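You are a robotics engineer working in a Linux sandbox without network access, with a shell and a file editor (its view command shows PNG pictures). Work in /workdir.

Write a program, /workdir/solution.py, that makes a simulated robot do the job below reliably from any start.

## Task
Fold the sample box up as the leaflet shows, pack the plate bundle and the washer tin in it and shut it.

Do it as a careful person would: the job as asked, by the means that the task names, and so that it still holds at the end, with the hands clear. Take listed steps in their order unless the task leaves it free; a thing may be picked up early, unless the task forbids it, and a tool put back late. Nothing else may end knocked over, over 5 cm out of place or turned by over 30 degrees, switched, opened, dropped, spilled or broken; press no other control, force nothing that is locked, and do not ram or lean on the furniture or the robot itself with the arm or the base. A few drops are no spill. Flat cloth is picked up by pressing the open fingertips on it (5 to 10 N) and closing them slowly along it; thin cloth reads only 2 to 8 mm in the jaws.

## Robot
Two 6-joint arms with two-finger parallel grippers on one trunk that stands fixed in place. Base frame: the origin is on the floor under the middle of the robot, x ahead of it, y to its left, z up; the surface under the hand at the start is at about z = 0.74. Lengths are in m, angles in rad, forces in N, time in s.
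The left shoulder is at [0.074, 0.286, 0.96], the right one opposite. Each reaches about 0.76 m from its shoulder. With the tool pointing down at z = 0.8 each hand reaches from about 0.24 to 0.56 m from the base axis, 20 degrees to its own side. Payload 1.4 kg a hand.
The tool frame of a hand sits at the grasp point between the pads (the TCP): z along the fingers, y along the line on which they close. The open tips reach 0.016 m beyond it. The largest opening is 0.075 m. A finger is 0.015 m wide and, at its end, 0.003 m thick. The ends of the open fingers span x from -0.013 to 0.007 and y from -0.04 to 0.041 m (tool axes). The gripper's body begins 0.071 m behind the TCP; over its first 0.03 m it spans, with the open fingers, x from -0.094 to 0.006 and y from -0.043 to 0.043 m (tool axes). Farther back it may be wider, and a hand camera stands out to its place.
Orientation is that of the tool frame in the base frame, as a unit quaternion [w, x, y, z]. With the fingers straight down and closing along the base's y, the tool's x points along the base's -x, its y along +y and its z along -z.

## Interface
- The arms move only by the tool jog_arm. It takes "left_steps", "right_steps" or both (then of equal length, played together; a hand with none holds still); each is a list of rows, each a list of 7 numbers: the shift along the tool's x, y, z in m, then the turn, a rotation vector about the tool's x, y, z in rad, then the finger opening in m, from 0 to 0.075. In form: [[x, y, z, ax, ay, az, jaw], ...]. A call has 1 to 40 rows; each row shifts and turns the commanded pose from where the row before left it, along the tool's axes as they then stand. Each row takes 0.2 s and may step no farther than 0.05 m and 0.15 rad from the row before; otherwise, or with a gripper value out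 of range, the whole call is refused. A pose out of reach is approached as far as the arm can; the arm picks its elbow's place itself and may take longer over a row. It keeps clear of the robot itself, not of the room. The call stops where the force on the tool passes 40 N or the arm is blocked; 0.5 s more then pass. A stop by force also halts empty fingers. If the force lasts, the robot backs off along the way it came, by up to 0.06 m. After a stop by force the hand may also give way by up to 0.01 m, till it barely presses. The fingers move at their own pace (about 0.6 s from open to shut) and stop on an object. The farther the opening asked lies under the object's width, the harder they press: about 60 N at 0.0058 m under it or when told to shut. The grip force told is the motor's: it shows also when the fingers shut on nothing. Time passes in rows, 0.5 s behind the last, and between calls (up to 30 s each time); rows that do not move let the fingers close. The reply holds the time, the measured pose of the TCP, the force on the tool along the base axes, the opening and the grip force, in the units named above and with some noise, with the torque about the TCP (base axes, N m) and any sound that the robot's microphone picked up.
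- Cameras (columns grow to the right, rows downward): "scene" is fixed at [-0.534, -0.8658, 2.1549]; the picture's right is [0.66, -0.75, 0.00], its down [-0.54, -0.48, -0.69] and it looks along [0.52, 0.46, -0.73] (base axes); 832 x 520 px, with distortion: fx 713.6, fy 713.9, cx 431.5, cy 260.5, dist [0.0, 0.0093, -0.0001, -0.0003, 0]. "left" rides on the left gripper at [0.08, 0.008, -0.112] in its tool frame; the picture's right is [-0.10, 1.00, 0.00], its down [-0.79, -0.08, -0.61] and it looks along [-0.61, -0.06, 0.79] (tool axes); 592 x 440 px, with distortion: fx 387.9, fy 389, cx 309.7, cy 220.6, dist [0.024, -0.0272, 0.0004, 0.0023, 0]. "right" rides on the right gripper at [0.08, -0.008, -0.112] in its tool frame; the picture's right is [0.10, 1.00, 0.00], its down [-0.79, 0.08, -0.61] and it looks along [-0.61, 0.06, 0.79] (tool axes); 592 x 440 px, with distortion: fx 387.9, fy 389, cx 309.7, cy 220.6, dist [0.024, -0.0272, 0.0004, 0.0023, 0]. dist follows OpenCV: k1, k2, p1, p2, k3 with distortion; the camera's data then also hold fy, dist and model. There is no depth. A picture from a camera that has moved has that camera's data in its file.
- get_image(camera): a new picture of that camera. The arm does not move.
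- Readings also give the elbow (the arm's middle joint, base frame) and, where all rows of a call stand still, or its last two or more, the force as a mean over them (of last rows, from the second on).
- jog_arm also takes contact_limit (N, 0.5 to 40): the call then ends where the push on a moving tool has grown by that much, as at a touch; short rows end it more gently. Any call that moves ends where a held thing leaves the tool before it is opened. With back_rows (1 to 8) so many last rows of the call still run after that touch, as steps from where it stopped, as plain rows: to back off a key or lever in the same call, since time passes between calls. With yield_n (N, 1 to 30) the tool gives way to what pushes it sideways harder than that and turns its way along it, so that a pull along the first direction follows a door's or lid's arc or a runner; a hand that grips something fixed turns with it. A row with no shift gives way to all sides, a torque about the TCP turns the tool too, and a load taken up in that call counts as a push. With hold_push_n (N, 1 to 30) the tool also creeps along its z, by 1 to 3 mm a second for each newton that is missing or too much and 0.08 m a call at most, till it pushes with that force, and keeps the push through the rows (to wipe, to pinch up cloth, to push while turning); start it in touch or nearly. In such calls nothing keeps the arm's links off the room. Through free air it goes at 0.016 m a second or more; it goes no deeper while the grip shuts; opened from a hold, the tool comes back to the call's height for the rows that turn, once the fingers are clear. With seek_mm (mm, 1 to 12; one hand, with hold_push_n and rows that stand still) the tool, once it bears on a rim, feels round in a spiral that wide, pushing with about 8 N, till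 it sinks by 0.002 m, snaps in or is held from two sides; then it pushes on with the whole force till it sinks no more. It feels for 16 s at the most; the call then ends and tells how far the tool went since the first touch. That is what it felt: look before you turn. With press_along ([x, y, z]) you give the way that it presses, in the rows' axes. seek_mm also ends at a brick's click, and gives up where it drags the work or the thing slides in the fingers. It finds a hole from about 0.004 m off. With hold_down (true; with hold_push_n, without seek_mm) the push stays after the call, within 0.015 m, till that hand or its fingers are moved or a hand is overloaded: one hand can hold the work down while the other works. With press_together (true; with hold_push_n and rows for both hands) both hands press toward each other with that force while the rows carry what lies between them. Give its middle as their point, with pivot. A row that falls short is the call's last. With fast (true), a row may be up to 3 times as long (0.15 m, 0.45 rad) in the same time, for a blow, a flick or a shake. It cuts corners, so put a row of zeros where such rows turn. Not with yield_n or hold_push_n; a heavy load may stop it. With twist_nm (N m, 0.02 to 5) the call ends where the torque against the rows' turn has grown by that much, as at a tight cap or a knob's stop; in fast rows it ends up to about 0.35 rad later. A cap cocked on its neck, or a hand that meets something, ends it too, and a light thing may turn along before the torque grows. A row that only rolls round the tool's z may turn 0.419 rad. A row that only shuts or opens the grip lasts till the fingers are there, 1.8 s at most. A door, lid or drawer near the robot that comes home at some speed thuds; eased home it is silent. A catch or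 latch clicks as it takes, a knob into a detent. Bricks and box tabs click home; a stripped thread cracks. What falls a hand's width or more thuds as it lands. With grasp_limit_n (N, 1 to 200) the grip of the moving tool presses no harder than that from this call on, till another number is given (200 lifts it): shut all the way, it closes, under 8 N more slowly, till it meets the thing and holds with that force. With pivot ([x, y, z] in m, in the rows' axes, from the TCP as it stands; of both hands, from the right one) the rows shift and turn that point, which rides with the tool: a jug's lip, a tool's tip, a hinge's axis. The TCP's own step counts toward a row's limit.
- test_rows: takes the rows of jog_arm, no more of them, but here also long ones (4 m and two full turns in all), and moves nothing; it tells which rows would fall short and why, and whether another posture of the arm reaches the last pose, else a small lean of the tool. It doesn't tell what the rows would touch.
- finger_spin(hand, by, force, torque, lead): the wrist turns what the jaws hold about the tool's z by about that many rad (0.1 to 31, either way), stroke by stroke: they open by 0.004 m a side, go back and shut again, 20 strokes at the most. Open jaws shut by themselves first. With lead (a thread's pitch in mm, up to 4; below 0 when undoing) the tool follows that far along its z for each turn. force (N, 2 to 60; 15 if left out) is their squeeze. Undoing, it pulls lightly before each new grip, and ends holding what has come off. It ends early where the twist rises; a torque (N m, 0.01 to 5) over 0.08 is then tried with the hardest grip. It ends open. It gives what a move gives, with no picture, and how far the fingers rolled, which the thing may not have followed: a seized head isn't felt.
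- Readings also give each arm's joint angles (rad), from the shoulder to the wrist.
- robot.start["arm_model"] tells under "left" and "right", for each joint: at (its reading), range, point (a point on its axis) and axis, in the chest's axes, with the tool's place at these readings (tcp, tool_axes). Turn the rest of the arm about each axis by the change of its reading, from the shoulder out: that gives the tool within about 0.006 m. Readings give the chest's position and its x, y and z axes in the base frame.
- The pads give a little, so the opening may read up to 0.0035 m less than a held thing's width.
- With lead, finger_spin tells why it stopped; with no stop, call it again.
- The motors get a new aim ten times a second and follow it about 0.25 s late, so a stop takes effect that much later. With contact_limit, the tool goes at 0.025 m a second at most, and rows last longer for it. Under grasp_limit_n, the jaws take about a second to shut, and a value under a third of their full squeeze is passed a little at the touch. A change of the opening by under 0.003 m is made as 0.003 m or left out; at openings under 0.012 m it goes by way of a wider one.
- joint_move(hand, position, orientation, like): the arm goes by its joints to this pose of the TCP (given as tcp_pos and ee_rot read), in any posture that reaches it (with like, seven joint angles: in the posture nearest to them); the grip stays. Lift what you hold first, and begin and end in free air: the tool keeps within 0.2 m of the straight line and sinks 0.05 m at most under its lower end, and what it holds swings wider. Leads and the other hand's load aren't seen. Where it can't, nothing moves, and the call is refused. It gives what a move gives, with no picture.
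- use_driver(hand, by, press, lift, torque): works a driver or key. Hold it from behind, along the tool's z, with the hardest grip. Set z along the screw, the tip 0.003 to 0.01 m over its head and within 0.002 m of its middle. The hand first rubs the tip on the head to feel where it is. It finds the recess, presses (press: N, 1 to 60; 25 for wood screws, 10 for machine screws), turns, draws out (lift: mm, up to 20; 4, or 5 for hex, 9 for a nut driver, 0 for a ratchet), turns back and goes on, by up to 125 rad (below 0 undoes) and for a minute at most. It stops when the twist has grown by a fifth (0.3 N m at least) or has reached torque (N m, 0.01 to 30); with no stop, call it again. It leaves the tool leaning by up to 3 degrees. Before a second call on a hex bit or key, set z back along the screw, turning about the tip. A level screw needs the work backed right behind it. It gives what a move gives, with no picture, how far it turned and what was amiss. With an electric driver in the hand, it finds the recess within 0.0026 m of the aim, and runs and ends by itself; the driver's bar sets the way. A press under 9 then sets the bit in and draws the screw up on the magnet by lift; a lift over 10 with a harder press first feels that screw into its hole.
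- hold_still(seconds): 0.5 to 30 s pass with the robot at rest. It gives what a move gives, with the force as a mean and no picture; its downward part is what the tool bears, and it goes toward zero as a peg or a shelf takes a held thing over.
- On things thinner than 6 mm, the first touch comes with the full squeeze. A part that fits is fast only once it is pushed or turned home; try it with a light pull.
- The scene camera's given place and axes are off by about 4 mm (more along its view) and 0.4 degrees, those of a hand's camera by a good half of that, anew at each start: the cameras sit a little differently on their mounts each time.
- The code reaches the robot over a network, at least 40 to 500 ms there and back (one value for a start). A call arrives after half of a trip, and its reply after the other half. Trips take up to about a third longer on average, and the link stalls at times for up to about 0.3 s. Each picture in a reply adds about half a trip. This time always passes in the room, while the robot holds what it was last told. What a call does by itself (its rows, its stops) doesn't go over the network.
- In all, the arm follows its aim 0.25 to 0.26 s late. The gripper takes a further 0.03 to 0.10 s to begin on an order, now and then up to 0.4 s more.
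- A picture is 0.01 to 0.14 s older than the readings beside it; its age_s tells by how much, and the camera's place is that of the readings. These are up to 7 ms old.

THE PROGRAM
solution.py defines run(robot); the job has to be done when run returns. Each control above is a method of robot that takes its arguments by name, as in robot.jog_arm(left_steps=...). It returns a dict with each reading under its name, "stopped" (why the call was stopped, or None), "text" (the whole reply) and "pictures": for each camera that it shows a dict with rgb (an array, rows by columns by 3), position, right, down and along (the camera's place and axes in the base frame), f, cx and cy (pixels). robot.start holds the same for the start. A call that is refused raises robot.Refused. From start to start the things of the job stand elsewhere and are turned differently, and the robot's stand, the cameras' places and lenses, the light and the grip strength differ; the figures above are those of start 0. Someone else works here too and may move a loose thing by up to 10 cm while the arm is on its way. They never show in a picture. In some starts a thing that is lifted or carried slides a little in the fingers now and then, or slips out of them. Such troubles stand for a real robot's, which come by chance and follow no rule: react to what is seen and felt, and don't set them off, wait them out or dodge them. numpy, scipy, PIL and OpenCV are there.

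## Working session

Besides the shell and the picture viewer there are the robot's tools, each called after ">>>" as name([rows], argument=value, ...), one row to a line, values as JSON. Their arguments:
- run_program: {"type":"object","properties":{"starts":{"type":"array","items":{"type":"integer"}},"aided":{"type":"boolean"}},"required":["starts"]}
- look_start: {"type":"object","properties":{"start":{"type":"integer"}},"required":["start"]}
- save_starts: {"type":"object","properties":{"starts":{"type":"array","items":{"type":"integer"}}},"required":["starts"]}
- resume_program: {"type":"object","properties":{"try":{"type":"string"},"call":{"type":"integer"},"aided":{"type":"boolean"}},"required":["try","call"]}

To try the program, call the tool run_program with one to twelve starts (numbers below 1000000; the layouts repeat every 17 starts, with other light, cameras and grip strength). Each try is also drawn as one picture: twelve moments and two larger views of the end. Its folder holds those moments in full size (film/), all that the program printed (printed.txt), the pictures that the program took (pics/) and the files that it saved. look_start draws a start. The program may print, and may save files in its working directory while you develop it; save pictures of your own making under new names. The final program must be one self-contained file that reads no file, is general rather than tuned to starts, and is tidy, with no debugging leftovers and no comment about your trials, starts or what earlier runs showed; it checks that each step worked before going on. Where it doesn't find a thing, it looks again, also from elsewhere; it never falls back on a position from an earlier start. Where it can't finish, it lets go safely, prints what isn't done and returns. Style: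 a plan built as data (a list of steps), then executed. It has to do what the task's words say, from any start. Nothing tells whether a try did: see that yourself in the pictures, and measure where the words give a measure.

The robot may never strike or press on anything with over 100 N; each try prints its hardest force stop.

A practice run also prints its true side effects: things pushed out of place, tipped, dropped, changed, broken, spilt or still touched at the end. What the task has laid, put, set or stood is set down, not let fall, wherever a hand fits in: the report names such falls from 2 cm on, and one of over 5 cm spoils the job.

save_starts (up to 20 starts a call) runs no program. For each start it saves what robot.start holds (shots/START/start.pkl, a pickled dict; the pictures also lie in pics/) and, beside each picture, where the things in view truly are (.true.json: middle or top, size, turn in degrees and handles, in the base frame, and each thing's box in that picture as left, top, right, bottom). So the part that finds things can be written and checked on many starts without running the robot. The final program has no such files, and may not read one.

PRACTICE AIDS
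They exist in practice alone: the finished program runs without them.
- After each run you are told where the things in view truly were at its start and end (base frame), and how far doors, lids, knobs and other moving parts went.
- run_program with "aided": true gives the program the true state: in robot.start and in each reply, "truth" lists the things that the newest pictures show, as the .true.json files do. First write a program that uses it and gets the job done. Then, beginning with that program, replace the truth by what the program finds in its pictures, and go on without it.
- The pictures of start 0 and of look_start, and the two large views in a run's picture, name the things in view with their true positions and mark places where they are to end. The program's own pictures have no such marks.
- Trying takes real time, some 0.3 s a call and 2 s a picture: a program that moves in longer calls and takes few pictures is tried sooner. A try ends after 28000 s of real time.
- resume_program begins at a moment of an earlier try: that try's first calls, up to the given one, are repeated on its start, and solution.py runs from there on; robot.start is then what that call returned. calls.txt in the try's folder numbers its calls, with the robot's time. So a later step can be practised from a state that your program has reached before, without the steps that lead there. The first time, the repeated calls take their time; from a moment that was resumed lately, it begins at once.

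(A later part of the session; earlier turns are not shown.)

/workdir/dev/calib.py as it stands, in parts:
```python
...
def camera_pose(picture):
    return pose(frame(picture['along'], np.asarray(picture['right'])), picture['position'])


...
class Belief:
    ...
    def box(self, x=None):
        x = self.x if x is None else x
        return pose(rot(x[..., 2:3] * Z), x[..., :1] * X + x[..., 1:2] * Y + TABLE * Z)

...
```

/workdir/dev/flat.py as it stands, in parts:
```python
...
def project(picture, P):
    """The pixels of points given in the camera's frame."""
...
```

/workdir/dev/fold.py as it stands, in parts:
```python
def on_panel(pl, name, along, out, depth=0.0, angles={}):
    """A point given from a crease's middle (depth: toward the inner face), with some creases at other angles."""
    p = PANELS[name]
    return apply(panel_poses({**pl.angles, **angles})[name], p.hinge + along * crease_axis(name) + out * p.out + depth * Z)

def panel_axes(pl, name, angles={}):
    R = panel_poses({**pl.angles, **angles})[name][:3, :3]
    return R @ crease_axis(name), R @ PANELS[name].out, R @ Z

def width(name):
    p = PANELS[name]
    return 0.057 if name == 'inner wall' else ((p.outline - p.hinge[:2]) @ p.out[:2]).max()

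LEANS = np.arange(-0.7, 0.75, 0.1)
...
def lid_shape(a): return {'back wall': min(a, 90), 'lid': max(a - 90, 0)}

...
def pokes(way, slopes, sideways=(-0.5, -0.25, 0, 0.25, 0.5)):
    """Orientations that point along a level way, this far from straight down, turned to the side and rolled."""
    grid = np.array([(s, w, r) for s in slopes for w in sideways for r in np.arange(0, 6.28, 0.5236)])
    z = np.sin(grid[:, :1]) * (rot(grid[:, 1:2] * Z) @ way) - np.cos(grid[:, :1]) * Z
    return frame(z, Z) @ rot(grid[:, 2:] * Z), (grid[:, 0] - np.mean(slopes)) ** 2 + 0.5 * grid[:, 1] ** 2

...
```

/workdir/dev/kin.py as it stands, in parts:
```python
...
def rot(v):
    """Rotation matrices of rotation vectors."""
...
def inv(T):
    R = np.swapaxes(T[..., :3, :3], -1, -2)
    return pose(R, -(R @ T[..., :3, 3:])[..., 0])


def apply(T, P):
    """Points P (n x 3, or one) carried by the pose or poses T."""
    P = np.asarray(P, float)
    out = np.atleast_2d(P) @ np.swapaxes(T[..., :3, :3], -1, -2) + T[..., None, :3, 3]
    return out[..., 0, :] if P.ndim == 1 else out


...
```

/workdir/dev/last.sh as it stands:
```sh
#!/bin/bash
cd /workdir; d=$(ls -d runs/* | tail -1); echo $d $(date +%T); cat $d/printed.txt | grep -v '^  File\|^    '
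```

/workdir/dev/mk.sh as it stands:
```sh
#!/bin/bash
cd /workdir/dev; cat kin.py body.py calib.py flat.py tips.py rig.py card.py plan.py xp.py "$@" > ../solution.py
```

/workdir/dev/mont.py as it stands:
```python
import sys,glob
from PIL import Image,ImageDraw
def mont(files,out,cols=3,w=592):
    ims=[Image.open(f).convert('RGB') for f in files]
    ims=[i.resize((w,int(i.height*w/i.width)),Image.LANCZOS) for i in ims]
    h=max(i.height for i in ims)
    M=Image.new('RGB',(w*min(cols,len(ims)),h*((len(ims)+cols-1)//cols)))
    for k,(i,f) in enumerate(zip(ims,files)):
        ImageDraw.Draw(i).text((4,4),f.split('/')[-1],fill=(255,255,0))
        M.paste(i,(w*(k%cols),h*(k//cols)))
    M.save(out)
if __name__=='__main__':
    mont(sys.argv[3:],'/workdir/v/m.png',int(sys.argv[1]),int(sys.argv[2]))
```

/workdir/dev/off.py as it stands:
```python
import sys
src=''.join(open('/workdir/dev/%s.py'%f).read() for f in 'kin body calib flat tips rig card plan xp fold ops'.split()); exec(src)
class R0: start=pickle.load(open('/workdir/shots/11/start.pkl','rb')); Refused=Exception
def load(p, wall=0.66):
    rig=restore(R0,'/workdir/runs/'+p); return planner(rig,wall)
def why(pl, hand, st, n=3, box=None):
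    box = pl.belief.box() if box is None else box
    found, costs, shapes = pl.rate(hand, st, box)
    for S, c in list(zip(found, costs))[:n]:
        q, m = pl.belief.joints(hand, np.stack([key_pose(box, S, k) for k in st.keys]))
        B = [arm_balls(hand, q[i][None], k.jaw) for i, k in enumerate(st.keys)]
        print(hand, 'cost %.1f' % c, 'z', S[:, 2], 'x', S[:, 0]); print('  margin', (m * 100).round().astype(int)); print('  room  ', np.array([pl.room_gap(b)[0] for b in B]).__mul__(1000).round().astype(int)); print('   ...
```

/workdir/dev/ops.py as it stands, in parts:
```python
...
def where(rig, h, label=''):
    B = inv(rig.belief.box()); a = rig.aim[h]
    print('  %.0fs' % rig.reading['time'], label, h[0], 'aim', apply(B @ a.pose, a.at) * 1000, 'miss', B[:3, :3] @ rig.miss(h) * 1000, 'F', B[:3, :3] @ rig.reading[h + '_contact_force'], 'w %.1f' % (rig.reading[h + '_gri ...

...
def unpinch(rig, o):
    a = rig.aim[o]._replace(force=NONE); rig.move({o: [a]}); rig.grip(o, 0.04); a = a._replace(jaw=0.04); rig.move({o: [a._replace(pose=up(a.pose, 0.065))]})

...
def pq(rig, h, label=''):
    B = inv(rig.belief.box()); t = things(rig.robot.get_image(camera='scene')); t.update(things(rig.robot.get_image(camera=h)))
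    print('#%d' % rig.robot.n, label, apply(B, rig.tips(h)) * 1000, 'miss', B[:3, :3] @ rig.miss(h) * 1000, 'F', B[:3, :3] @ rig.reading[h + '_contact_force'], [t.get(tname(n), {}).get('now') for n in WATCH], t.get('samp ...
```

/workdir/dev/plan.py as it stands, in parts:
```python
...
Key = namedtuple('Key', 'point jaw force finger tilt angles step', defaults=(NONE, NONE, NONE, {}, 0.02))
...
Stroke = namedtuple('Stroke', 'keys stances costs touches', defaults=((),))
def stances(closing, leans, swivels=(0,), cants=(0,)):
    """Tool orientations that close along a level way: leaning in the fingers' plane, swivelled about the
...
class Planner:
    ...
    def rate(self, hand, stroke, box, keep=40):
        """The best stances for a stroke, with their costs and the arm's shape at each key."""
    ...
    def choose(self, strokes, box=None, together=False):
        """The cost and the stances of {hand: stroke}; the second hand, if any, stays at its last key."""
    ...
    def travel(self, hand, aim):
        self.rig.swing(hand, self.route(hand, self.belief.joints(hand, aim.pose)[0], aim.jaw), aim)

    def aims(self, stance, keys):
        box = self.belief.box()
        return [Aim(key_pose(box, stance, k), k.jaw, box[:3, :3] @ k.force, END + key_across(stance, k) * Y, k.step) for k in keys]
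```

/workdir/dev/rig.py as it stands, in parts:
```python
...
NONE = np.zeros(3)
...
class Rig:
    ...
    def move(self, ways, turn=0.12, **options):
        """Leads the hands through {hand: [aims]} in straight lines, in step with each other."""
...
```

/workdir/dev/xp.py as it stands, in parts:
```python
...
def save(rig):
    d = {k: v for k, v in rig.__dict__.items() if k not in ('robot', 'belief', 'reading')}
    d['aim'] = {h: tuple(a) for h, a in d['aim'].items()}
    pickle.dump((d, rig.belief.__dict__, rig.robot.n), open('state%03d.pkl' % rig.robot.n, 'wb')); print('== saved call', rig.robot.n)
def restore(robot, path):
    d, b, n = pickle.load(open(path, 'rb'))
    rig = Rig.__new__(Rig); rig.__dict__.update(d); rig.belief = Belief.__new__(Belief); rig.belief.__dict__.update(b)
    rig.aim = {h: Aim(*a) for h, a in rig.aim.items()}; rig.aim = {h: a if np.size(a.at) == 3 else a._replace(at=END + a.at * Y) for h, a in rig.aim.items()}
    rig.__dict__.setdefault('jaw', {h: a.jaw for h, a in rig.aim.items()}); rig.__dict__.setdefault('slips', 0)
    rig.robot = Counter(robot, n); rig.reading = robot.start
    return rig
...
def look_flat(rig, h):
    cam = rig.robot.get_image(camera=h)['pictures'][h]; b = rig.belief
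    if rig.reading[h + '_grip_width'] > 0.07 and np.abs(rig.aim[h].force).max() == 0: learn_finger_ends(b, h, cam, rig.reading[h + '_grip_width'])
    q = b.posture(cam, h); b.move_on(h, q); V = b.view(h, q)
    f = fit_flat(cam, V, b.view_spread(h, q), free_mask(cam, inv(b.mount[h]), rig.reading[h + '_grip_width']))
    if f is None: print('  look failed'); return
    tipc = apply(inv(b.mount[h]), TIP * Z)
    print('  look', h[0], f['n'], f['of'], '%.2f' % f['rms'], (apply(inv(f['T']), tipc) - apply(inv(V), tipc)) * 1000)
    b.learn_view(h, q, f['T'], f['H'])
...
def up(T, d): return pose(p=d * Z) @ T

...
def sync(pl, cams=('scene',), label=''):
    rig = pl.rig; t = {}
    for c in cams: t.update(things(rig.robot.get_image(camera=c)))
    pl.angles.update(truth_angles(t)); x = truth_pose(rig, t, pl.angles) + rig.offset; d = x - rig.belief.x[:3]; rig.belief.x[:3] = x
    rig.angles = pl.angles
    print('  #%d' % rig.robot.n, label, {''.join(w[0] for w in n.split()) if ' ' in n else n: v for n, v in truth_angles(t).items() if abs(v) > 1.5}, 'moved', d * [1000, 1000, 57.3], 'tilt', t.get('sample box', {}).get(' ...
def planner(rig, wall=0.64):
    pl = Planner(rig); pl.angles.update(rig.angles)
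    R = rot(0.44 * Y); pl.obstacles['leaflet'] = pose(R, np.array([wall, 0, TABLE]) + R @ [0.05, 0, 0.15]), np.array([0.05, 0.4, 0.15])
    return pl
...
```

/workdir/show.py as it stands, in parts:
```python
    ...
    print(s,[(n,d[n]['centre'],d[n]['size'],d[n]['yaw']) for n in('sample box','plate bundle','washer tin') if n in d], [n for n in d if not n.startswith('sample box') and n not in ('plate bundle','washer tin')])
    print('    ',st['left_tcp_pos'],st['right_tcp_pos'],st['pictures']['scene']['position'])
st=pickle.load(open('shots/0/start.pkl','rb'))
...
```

```bash
cd /workdir/dev; cat > e35.py <<'E'
def lid_key(pl, a, push=None):
    shape = lid_shape(a); _, o, n = panel_axes(pl, 'lid', shape)
    edge = on_panel(pl, 'lid', 0.025, width('lid') + 0.0015, -0.0015, shape)
    tilt = np.interp(a, [90, 130], [0.3, 0]); way = -o if np.radians(a) + tilt > np.pi / 2 else rot(-tilt * X) @ -Z
    push = np.interp(a, [80, 100, 150], [0.8, 1.6, 1.2]) if push is None else push
    return Key(edge + np.interp(a, [120, 150], [0.022, 0.035]) * way + 0.003 * Y * (a < 150), 0.0, push * n - np.interp(a, [30, 70], [1.5, 0]) * o, NONE, -tilt * X, shape, 0.012)

def flap_key(pl, a, flap, push, away=0.0):
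    shape = {**lid_shape(a), 'flap': flap}; n = panel_axes(pl, 'flap', shape)[2]
    return Key(on_panel(pl, 'flap', -0.02, 0.031, -0.0035 - away, shape), 0.0, push * n, NONE, NONE, shape, 0.008)

def run(robot):
    rig = restore(robot, '/workdir/runs/064_start11/state338.pkl'); pl = planner(rig, 0.66); h, o = 'right', 'left'
    a0 = pl.angles['back wall'] + pl.angles['lid']; f0 = pl.angles['flap']; first = lid_key(pl, a0)
    keys = [first._replace(point=first.point + 0.02 * Y + z * Z, force=NONE, angles={}, step=0.02) for z in (0.09, 0)] + [first] + [lid_key(pl, a) for a in np.linspace(a0 + 10, 122, 10)]
    steps = [(135, f0, 0, 0.04), (150, f0, 0, 0.02), (150, f0, 0, 0.003), (152, 85, 2, 0), (154, 106, 4, 0), (159, 106, 4, 0), (164, 106, 4, 0), (167, 106, 4, 0)]
    L = [lid_key(pl, s[0]) for s in steps]; F = [flap_key(pl, *s) for s in steps]
    L += [lid_key(pl, 169, 2), lid_key(pl, 175, 2.5), lid_key(pl, 181, 3), lid_key(pl, 181, 10), lid_key(pl, 181, 0)]
    last = F[-1]._replace(force=NONE); F += [last._replace(point=last.point + [0, -0.02, 0.012])] + [last._replace(point=last.point + [0, -0.04, 0.03], angles=k.angles) for k in L[-4:]]
    L = [k._replace(angles=f.angles) for k, f in zip(L, F)]
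    found, costs = stances(Y, LEANS, (-0.2, 0, 0.2))
    S, c, _ = pl.rate(h, Stroke(keys, found, costs, ('lid', 'flap')), rig.belief.box())
    cost, R = pl.choose({h: Stroke(L, S, c, ('lid', 'flap')), o: Stroke(F, *pokes(Y, (0.7, 0.8, 0.9), (-0.5, -0.25, 0, 0.25, 0.5)), ('base',))}, together=True); print('cost', cost, R[h][:, 2], R[o][:, 2], R[o][:, 0])
    if robot is R0: return
    A = pl.aims(R[h], keys); pl.travel(h, A[0]); rig.move({h: A[1:]}); pq(rig, h)
    unpinch(rig, o); sync(pl, (o, 'scene')); L, F = pl.aims(R[h], L), pl.aims(R[o], F)
    pl.travel(o, F[0]); save(rig)
    for l, f in zip(L, F): rig.move({h: [l], o: [f]}); pq(rig, o); where(rig, h)
    save(rig); rig.move({h: [L[-1]._replace(pose=up(L[-1].pose, 0.06))]}); pq(rig, o); rig.robot.hold_still(seconds=20); pq(rig, o); save(rig)
E
cat > /tmp/t.py <<'E'
exec(open('/workdir/dev/off.py').read()); exec(open('/workdir/dev/e35.py').read()); run(R0)
E
python3 /tmp/t.py; echo "R0 = None" >> xp.py; sed -i 's/^class R0/class R0/' off.py; ./mk.sh fold.py ops.py pack.py e35.py
```

```text
cost 0.08000000000000002 [-0.4  0.  -0.9] [ 0.   0.7 -0.7] [0.9 0.3 0.4]
```

>>> resume_program(try="064_start11", call=338, aided=true)

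```text
start 11: the program ran to its end; ended at 991 s after 56 calls; force stops 0; side effects: none; picture: runs/066_start11/film.png
truly, at the start (base frame, m): sample box middle [0.434, 0.087, 0.741], turned -180.0 degrees; plate bundle middle [0.375, -0.301, 0.748], turned -54.0 degrees; sample box inside top [0.434, 0.085, 0.743], turned -180.0 degrees; washer tin middle [0.567, -0.323, 0.748], turned -119.0 degrees; folded work shirt middle [0.49, 0.546, 0.769], turned -89.0 degrees; sample box inner wall middle [0.434, 0.257, 0.741], turned to -0.0 degrees (shut 90.0, open 0.0); sample box right front ear middle [0.32, 0.194, 0.741], turned to -0.0 degrees (shut 90.0, open 0.0); folded work shirt middle [0.507, 0.551, 0.749], turned -91.0 degrees; sample box wall top middle [0.434, 0.227, 0.741], turned to -0.0 degrees (shut 90.0, open 0.0); sample box front wall middle [0.434, 0.196, 0.741], turned to -0.0 degrees (shut 90.0, open 0.0); top tool cabinet drawer middle [-0.1, -0.717, 0.872], slid to 0.0 (shut 0.0, open 0.375); sample box lid flap middle [0.435, -0.226, 0.741], turned to 0.0 degrees (shut 90.0, open 0.0); sample box right side middle [0.32, 0.087, 0.741], turned to -0.0 degrees (shut 90.0, open 0.0); sample box left front ear middle [0.548, 0.195, 0.741], turned to -0.0 degrees (shut 90.0, open 0.0); second tool cabinet drawer middle [-0.1, -0.717, 0.779], slid to 0.0 (shut 0.0, open 0.375); sample box right lid wing middle [0.331, -0.13, 0.741], turned to 0.0 degrees (shut 90.0, open 0.0)
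truly, at the end (base frame, m): sample box middle [0.4, 0.084, 0.741], turned -176.0 degrees; sample box wall top middle [0.394, 0.163, 0.797], turned to 89.7 degrees (shut 90.0, open 0.0); sample box front wall middle [0.394, 0.166, 0.769], turned to 89.5 degrees (shut 90.0, open 0.0); sample box inner wall middle [0.394, 0.159, 0.769], turned to 89.6 degrees (shut 90.0, open 0.0); sample box lid flap middle [0.395, 0.154, 0.767], turned to 85.2 degrees (shut 90.0, open 0.0); sample box lid middle [0.4, 0.077, 0.793], turned to 94.6 degrees (shut 90.0, open 0.0); sample box right front ear middle [0.337, 0.158, 0.769], turned to 89.6 degrees (shut 90.0, open 0.0); sample box right side middle [0.313, 0.078, 0.769], turned to 89.7 degrees (shut 90.0, open 0.0); sample box left lid wing middle [0.478, 0.085, 0.772], turned to 100.5 degrees (shut 90.0, open 0.0); sample box left side middle [0.486, 0.091, 0.769], turned to 89.8 degrees (shut 90.0, open 0.0); sample box back wall middle [0.406, 0.002, 0.769], turned to 87.9 degrees (shut 90.0, open 0.0); folded work shirt middle [0.49, 0.546, 0.769], turned -89.0 degrees; folded work shirt middle [0.507, 0.551, 0.749], turned -91.0 degrees; folding leaflet middle [0.769, -0.008, 0.873], turned -81.0 degrees
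truly, parts that move: sample box inner wall turns from 90 (shut) to 0 (open) degrees: -0 at the start, -0 to 89.9 on the way, 89.6 at the end; sample box right front ear turns from 90 (shut) to 0 (open) degrees: -0 at the start, -0 to 89.6 on the way, 89.6 at the end; sample box wall top turns from 90 (shut) to 0 (open) degrees: -0 at the start, -0 to 90.6 on the way, 89.7 at the end; sample box front wall turns from 90 (shut) to 0 (open) degrees: -0 at the start, -0 to 89.8 on the way, 89.5 at the end; top tool cabinet drawer slides from 0 (shut) to 375 (open) mm: 0 at the start, 0 to 0 on the way, 0 at the end; sample box lid flap turns from 90 (shut) to 0 (open) degrees: 0 at the start, 0 to 108.9 on the way, 85.2 at the end; sample box right side turns from 90 (shut) to 0 (open) degrees: -0 at the start, -0 to 89.7 on the way, 89.7 at the end; sample box left front ear turns from 90 (shut) to 0 (open) degrees: -0 at the start, -0 to 89.6 on the way, 89.6 at the end
[ 1.9  0.6 -1.5] F [ 0.2 -0.3  0.9] [90.4, 60.2, 58.3, None, 94.8, None, None] 0
  939s  r aim [ 25.  -21.1 118.3] miss [-2.6 -1.8  2.2] F [-0.3  0.   0.3] w 0.0 lag 8mm 0deg
#361  [-17.5 -70.9 106.7] miss [ 2.5  2.4 -0.4] F [-2.  -0.8  1. ] [88.2, 64.3, 78.6, None, 94.8, None, None] 0
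  941s  r aim [ 25.  -23.2 114.7] miss [-2.4 -1.2  3.2] F [0.8 0.4 0.3] w 0.0 lag 9mm 1deg
#364  [-17.  -60.6  97.5] miss [3.  4.1 1. ] F [ 1.  -3.   1.2] [85.0, 69.4, 102.0, None, 94.7, None, None] 0
  944s  r aim [ 25.  -25.1 111. ] miss [-2.2  0.9  3.1] F [1.8 2.1 0.2] w 0.0 lag 10mm 0deg
#367  [-15.6 -62.2  84.7] miss [4.4 5.2 1.1] F [ 1.2 -3.7  2.2] [85.7, 73.1, 107.7, None, 94.2, None, None] 0
  946s  r aim [ 25.  -29.4 101.5] miss [-2.1  0.7  4. ] F [-1.   1.5  0.9] w 0.0 lag 11mm 1deg
#370  [-16.2 -64.4  71.7] miss [3.8 4.6 1.2] F [-0.5 -2.6 -0.2] [86.3, 77.6, 108.0, None, 93.9, None, None] 0
  948s  r aim [ 25.  -32.9  91.7] miss [-2.9  1.2  3.2] F [2.5 2.2 0.9] w 0.0 lag 11mm 1deg
#373  [-16.3 -64.3  64.3] miss [3.7 5.  1.6] F [ 0.6 -2.9  0.6] [86.6, 80.2, 108.9, 100.6, 93.8, None, None] 0
  951s  r aim [ 25.  -34.5  85.6] miss [-2.6  1.1  3.5] F [0.5 1.4 0.9] w 0.0 lag 13mm 1deg
#376  [-17.5 -86.5  74.2] miss [ 2.5  2.9 -0.4] F [-1.4  0.8 -0.9] [87.1, 84.3, 92.6, 100.5, 93.8, None, None] 0
  953s  r aim [ 25.  -35.4  81.6] miss [-2.2  1.1 -2.4] F [0.8 1.7 0.8] w 0.0 lag 12mm 2deg
#379  [ -19.3 -107.1   90.7] miss [ 0.7  2.2 -1.9] F [-0.   0.6 -1. ] [87.6, 90.7, 88.9, 100.5, 93.8, None, None] 0
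  956s  r aim [ 25.  -37.3  69.2] miss [-1.3  2.6 -4.3] F [-1.1 -1.5  0.5] w 0.0 lag 13mm 2deg
#382  [ -19.6 -107.    91.1] miss [ 0.4  2.4 -1.5] F [-0.3 -0.1 -0.4] [87.9, 94.6, 85.2, 100.5, 93.8, None, None] 0
  959s  r aim [ 25.  -37.9  56.7] miss [-2.   4.5 -0.3] F [-2.1 -1.8  2.5] w 0.0 lag 20mm 2deg
#385  [ -19.7 -107.    91.2] miss [ 0.3  2.4 -1.4] F [0.4 0.4 0. ] [87.9, 94.6, 85.2, 100.5, 93.8, None, None] 0
  962s  r aim [ 25.  -37.9  56.7] miss [-2.3  4.4 -1.1] F [ 1.8  0.7 10.4] w 0.0 lag 55mm 8deg
#388  [ -19.7 -107.4   91.1] miss [ 0.3  2.  -1.5] F [-0.8 -0.1 -0.2] [87.9, 94.6, 85.2, 100.5, 93.8, None, None] 0
  964s  r aim [ 25.  -37.9  56.7] miss [-0.1  4.1 -1. ] F [1.  0.8 0.3] w 0.0 lag 5mm 0deg
== saved call 388
#391  [ -19.7 -107.4   91.1] miss [ 0.3  2.  -1.5] F [ 0.   0.3 -0.5] [87.9, 94.6, 85.2, 100.5, 93.8, None, None] 0
#394  [ -19.7 -107.4   91.1] miss [ 0.3  2.  -1.5] F [ 0.   0.3 -0.5] [87.9, 94.6, 85.2, 100.5, 93.8, None, None] 0
== saved call 394
```

```bash
cd /workdir; dev/last.sh | cut -c1-200
```

```text
runs/066_start11 01:53:12
cost 0.08000000000000002 [-0.4  0.  -0.9] [ 0.   0.7 -0.7] [0.9 0.3 0.4]
#343  [ 24.4  15.1 172.6] miss [-0.6 -1.   2.9] F [ 1.8  2.6 -0.2] [90.4, 31.2, 69.0, 101.3, 94.8, 90.0, None] 0
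  #348  {'fw': 89.5, 'wt': 89.7, 'iw': 89.5, 'bw': 90.4, 'lid': 31.2, 'flap': 47.4, 'rs': 89.5, 'rw': 94.8, 'rfe': 89.6, 'rbe': 90.0, 'ls': 89.8, 'lw': 101.3} moved [-0.2  0.1 -0.1] tilt 0
== saved call 349
#352  [-16.2 -72.2 192.1] miss [ 3.8  0.2 -2.9] F [-0.8  0.5  0.2] [90.4, 44.4, 55.9, 101.3, 94.8, None, 90.0] 0
  932s  r aim [ 25.   -3.4 147.4] miss [-0.1 -1.7  1.9] F [2.2 3.3 0. ] w 0.0 lag 7mm 1deg
#355  [-17.3 -88.1 133.2] miss [ 2.7  1.7 -1.7] F [-0.2  0.   0.1] [90.4, 60.2, 55.9, None, 94.8, None, None] 0
  936s  r aim [ 25.  -21.1 118.3] miss [-2.6 -1.8  2.1] F [0.3 2.  1.4] w 0.0 lag 8mm 0deg
#358  [-18.1 -78.6 120.1] miss [ 1.9  0.6 -1.5] F [ 0.2 -0.3  0.9] [90.4, 60.2, 58.3, None, 94.8, None, None] 0
  939s  r aim [ 25.  -21.1 118.3] miss [-2.6 -1.8  2.2] F [-0.3  0.   0.3] w 0.0 lag 8mm 0deg
#361  [-17.5 -70.9 106.7] miss [ 2.5  2.4 -0.4] F [-2.  -0.8  1. ] [88.2, 64.3, 78.6, None, 94.8, None, None] 0
  941s  r aim [ 25.  -23.2 114.7] miss [-2.4 -1.2  3.2] F [0.8 0.4 0.3] w 0.0 lag 9mm 1deg
#364  [-17.  -60.6  97.5] miss [3.  4.1 1. ] F [ 1.  -3.   1.2] [85.0, 69.4, 102.0, None, 94.7, None, None] 0
  944s  r aim [ 25.  -25.1 111. ] miss [-2.2  0.9  3.1] F [1.8 2.1 0.2] w 0.0 lag 10mm 0deg
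#367  [-15.6 -62.2  84.7] miss [4.4 5.2 1.1] F [ 1.2 -3.7  2.2] [85.7, 73.1, 107.7, None, 94.2, None, None] 0
  946s  r aim [ 25.  -29.4 101.5] miss [-2.1  0.7  4. ] F [-1.   1.5  0.9] w 0.0 lag 11mm 1deg
#370  [-16.2 -64.4  71.7] miss [3.8 4.6 1.2] F [-0.5 -2.6 -0.2] [86.3, 77.6, 108.0, None, 93.9, None, None] 0
  948s  r aim [ 25.  -32.9  91.7] miss [-2.9  1.2  3.2] F [2.5 2.2 0.9] w 0.0 lag 11mm 1deg
#373  [-16.3 -64.3  64.3] miss [3.7 5.  1.6] F [ 0.6 -2.9  0.6] [86.6, 80.2, 108.9, 100.6, 93.8, None, None] 0
  951s  r aim [ 25.  -34.5  85.6] miss [-2.6  1.1  3.5] F [0.5 1.4 0.9] w 0.0 lag 13mm 1deg
#376  [-17.5 -86.5  74.2] miss [ 2.5  2.9 -0.4] F [-1.4  0.8 -0.9] [87.1, 84.3, 92.6, 100.5, 93.8, None, None] 0
  953s  r aim [ 25.  -35.4  81.6] miss [-2.2  1.1 -2.4] F [0.8 1.7 0.8] w 0.0 lag 12mm 2deg
#379  [ -19.3 -107.1   90.7] miss [ 0.7  2.2 -1.9] F [-0.   0.6 -1. ] [87.6, 90.7, 88.9, 100.5, 93.8, None, None] 0
  956s  r aim [ 25.  -37.3  69.2] miss [-1.3  2.6 -4.3] F [-1.1 -1.5  0.5] w 0.0 lag 13mm 2deg
#382  [ -19.6 -107.    91.1] miss [ 0.4  2.4 -1.5] F [-0.3 -0.1 -0.4] [87.9, 94.6, 85.2, 100.5, 93.8, None, None] 0
  959s  r aim [ 25.  -37.9  56.7] miss [-2.   4.5 -0.3] F [-2.1 -1.8  2.5] w 0.0 lag 20mm 2deg
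#385  [ -19.7 -107.    91.2] miss [ 0.3  2.4 -1.4] F [0.4 0.4 0. ] [87.9, 94.6, 85.2, 100.5, 93.8, None, None] 0
  962s  r aim [ 25.  -37.9  56.7] miss [-2.3  4.4 -1.1] F [ 1.8  0.7 10.4] w 0.0 lag 55mm 8deg
#388  [ -19.7 -107.4   91.1] miss [ 0.3  2.  -1.5] F [-0.8 -0.1 -0.2] [87.9, 94.6, 85.2, 100.5, 93.8, None, None] 0
  964s  r aim [ 25.  -37.9  56.7] miss [-0.1  4.1 -1. ] F [1.  0.8 0.3] w 0.0 lag 5mm 0deg
== saved call 388
#391  [ -19.7 -107.4   91.1] miss [ 0.3  2.  -1.5] F [ 0.   0.3 -0.5] [87.9, 94.6, 85.2, 100.5, 93.8, None, None] 0
#394  [ -19.7 -107.4   91.1] miss [ 0.3  2.  -1.5] F [ 0.   0.3 -0.5] [87.9, 94.6, 85.2, 100.5, 93.8, None, None] 0
== saved call 394
```

```bash
cd /workdir; ls runs/066_start11/film; ls runs/066_start11/pics | tail -4; python3 -c "
from PIL import Image
print(Image.open('runs/066_start11/film.png').size)"
```

```text
00_902s.png
01_920s.png
02_926s.png
03_936s.png
04_942s.png
05_946s.png
06_949s.png
07_954s.png
08_959s.png
09_965s.png
10_968s.png
11_991s.png
465_scene.json
465_scene.png
466_left.json
466_left.png
(1280, 1000)
```

View /workdir/runs/066_start11/film.png

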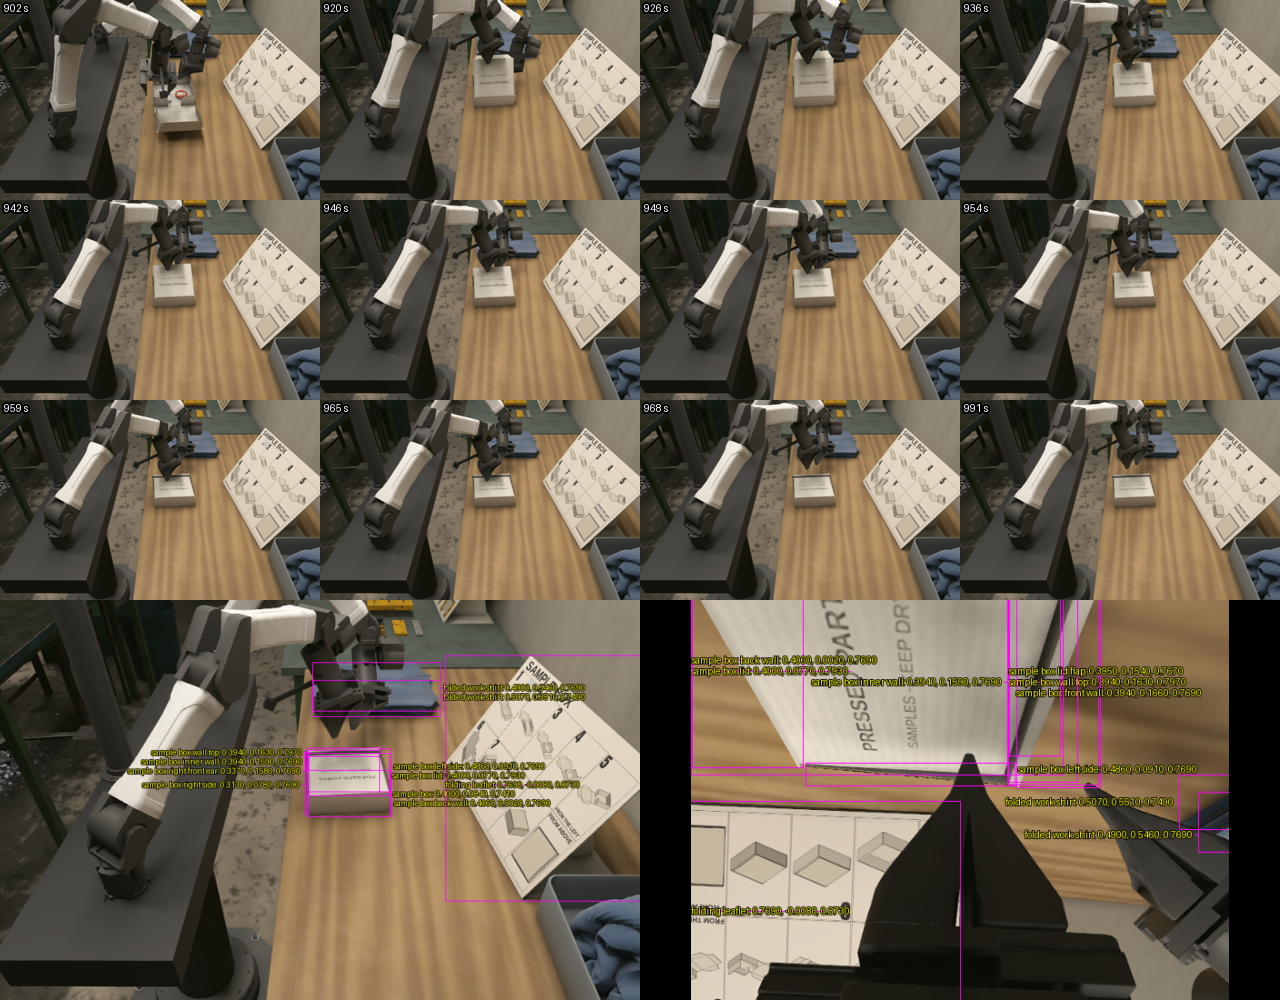

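```bash
cd /workdir; ls shots/0 shots/0/pics; python3 dev/mont.py 3 640 $(for s in 0 1 2 3 4 5 6 7 8; do ls shots/$s/pics/*scene.png; done); cp v/m.png v/a.png; python3 dev/mont.py 3 640 $(for s in 9 10 11 12 13 14 15 16; do ls shots/$s/pics/*scene.png; done); cp v/m.png v/b.png
```

```text
shots/0:
pics
start.pkl

shots/0/pics:
000_left.json
000_left.png
000_left.true.json
000_right.json
000_right.png
000_right.true.json
000_scene.json
000_scene.png
000_scene.true.json
```

View /workdir/v/a.png

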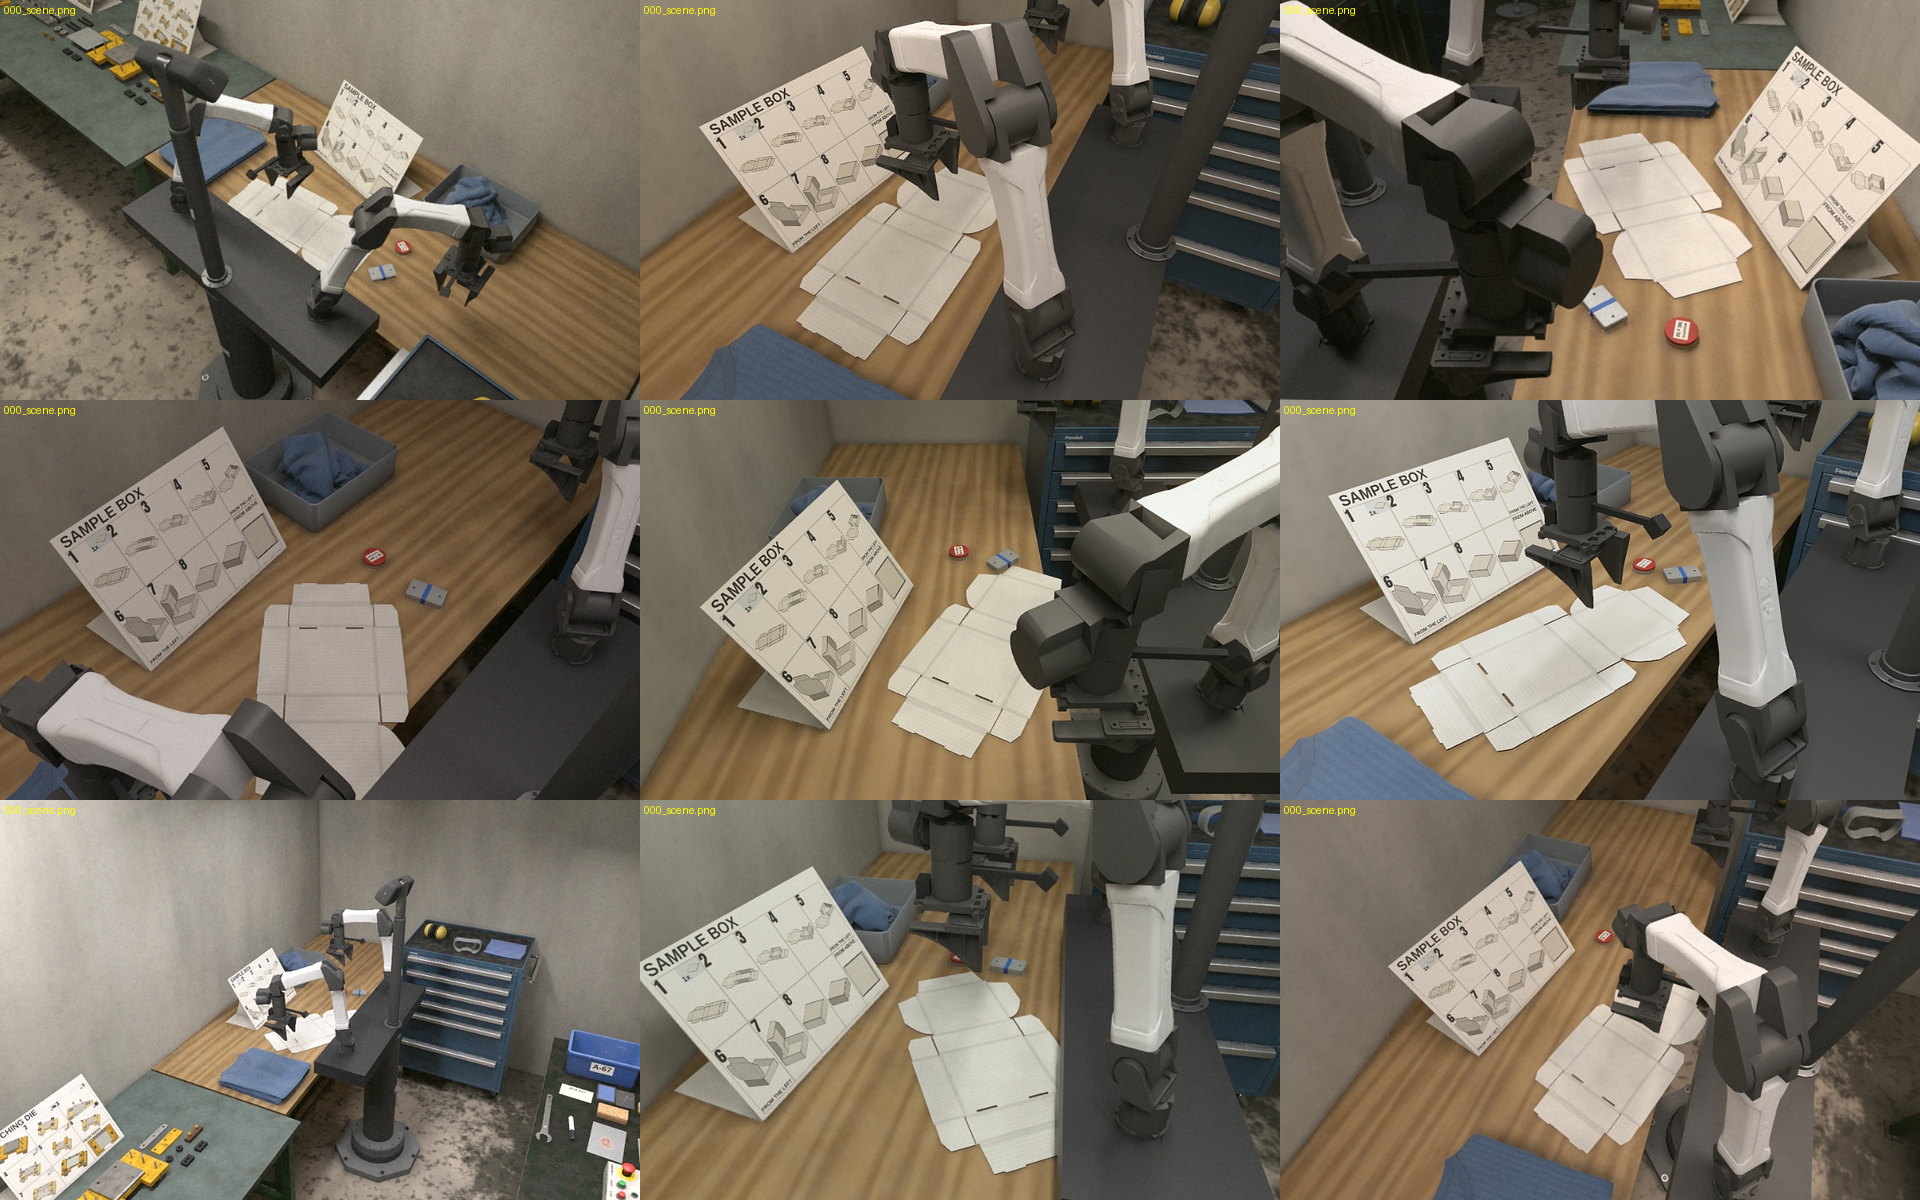

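View /workdir/v/b.png

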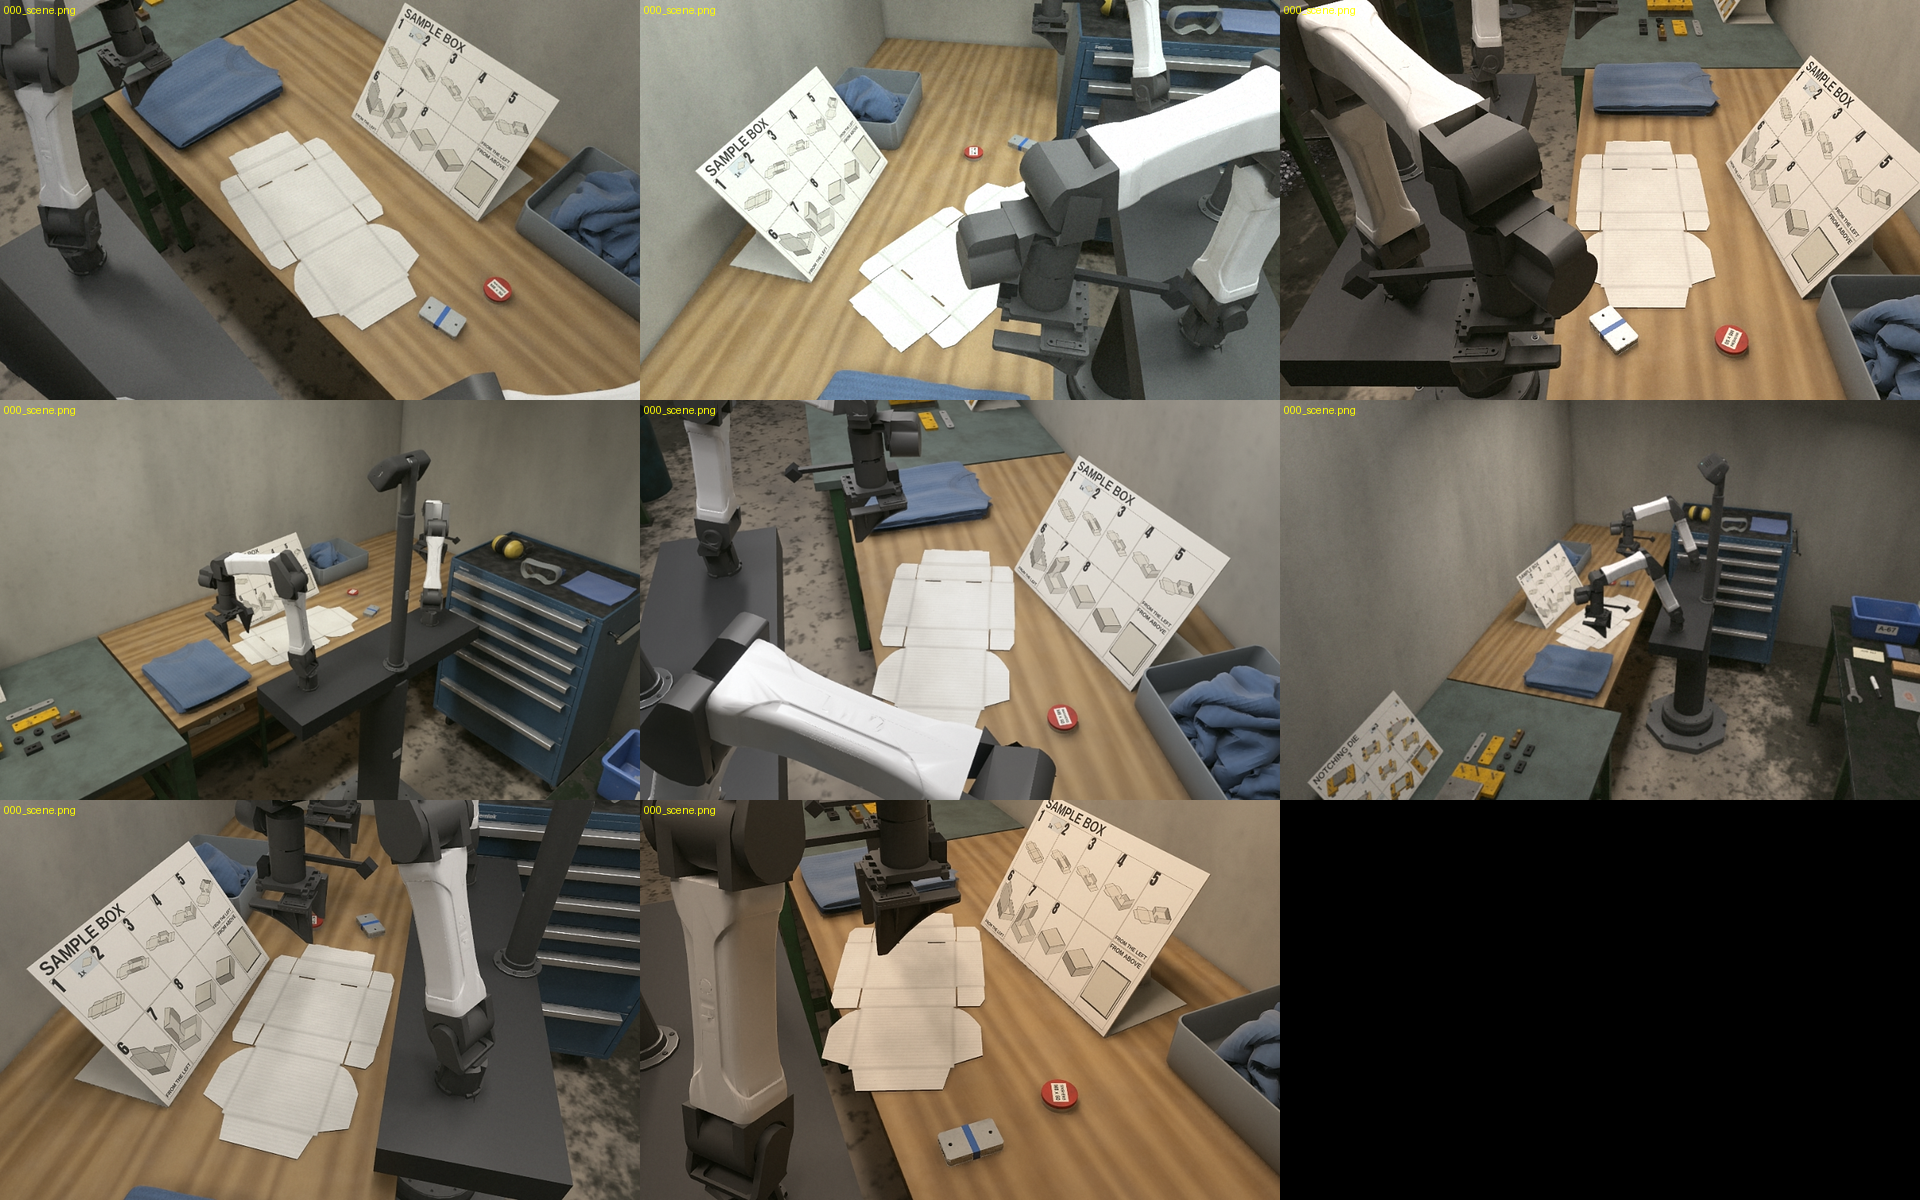

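```bash
cd /workdir; cat > /tmp/t.py <<'E'
exec(open('/workdir/dev/off.py').read())
import json
np.set_printoptions(precision=3)
tiles=[]
for s in range(17):
    t={}
    for c in ('scene','left','right'):
        j=json.load(open(f'/workdir/shots/{s}/pics/000_{c}.true.json')); 
        for x in (j['things'] if isinstance(j,dict) else j): t[x['name']]=x
    st=pickle.load(open(f'/workdir/shots/{s}/start.pkl','rb'))
    f=lambda n: (t[n]['centre'][:2], t[n]['yaw']) if n in t else None
    print(s,'leaf',f('folding leaflet'),'shirt',f('folded work shirt'),'plate',f('plate bundle'),'tin',f('washer tin'),'L',st['left_tcp_pos'][:2],'R',st['right_tcp_pos'][:2])
    if s==11: print({n:(v.get('size'),v.get('centre')) for n,v in t.items() if not n.startswith('sample')})
    cam=st['pictures']['scene']; xs=np.arange(0.95,0.05,-0.003); ys=np.arange(0.7,-0.7,-0.003)
    P=np.stack(np.broadcast_arrays(xs[:,None],ys[None],0.74),-1); uv=project(cam,apply(inv(camera_pose(cam)),P.reshape(-1,3))).reshape(len(xs),len(ys),2).astype(np.float32)
    im=cv2.remap(cam['rgb'],uv[...,0],uv[...,1],cv2.INTER_LINEAR)
    for x in np.arange(0.1,0.95,0.1): im[int((0.95-x)/0.003),::4]=(0,255,0) if abs(x-0.4)>.01 else (255,0,0)
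    for y in np.arange(-0.6,0.7,0.1): im[::4,int((0.7-y)/0.003)]=(0,255,0) if abs(y)>.01 else (255,0,0)
    cv2.putText(im,str(s),(5,25),0,0.8,(255,255,0),2); tiles.append(im)
tiles+= [tiles[0]*0]*3
cv2.imwrite('/workdir/v/m.png',np.vstack([np.hstack(tiles[i:i+4]) for i in range(0,20,4)])[...,::-1])
E
python3 /tmp/t.py
```

```text
0 leaf None shirt None plate ([0.347, -0.306], -33.0) tin ([0.473, -0.294], -116.0) L [0.2678, 0.055] R [0.2895, -0.5641]
1 leaf None shirt None plate ([0.301, -0.339], 134.0) tin ([0.417, -0.276], -96.0) L [0.3196, 0.0962] R [0.3169, -0.5397]
2 leaf None shirt None plate ([0.398, -0.156], -54.0) tin ([0.525, -0.202], -101.0) L [0.3329, 0.2147] R [0.2769, -0.4366]
3 leaf None shirt ([0.457, 0.501], -91.0) plate ([0.365, -0.323], 16.0) tin ([0.517, -0.332], -102.0) L [0.3069, 0.3781] R [0.2231, -0.6093]
4 leaf None shirt ([0.507, 0.601], -91.0) plate ([0.378, -0.208], 41.0) tin ([0.493, -0.244], -82.0) L [0.2749, 0.44] R [0.2464, -0.4842]
5 leaf None shirt None plate ([0.408, -0.218], 44.0) tin ([0.5, -0.203], -92.0) L [0.3588, 0.169] R [0.262, -0.4686]
6 leaf None shirt ([0.407, 0.501], -91.0) plate ([0.295, -0.389], 17.0) tin ([0.393, -0.365], -52.0) L [0.2945, 0.4082] R [0.3122, -0.2466]
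7 leaf None shirt None plate ([0.288, -0.235], -9.0) tin ([0.407, -0.251], -107.0) L [0.305, 0.1339] R [0.29, -0.1656]
8 leaf None shirt None plate ([0.372, -0.386], 29.0) tin ([0.518, -0.299], -108.0) L [0.2691, 0.0444] R [0.2289, -0.5027]
9 leaf None shirt ([0.557, 0.651], -91.0) plate ([0.5, -0.188], -80.0) tin ([0.625, -0.223], -94.0) L [0.3044, 0.5477] R [0.3478, -0.5016]
10 leaf None shirt ([0.507, 0.551], -91.0) plate ([0.371, -0.331], 156.0) tin ([0.507, -0.264], -81.0) L [0.2854, 0.4276] R [0.2875, -0.5696]
11 leaf None shirt ([0.507, 0.551], -91.0) plate ([0.375, -0.301], -54.0) tin ([0.567, -0.323], -119.0) L [0.2827, 0.4279] R [0.2341, -0.4969]
{'plate bundle': ([0.08, 0.047, 0.016], [0.375, -0.301, 0.748]), 'washer tin': ([0.054, 0.054, 0.016], [0.567, -0.323, 0.748]), 'folded work shirt': ([0.286, 0.372, 0.02], [0.507, 0.551, 0.749]), 'top tool cabinet drawer': (None, [-0.1, -0.717, 0.872]), 'second tool cabinet drawer': (None, [-0.1, -0.717, 0.779])}
12 leaf None shirt ([0.507, 0.501], -91.0) plate ([0.396, -0.318], -71.0) tin ([0.573, -0.367], -72.0) L [0.2966, 0.4077] R [0.2635, -0.5855]
13 leaf None shirt None plate ([0.499, -0.233], 55.0) tin ([0.631, -0.16], -94.0) L [0.3315, 0.2141] R [0.3447, -0.5048]
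14 leaf None shirt ([0.507, 0.601], -91.0) plate ([0.425, -0.236], 11.0) tin ([0.516, -0.222], -92.0) L [0.3287, 0.524] R [0.3617, -0.1596]
15 leaf ([0.588, 0.147], -96.0) shirt None plate ([0.261, -0.228], -57.0) tin ([0.406, -0.211], -77.0) L [0.3257, 0.083] R [0.3177, -0.234]
16 leaf None shirt None plate ([0.325, -0.231], 177.0) tin ([0.478, -0.208], -114.0) L [0.3424, 0.1989] R [0.268, -0.0576]
```

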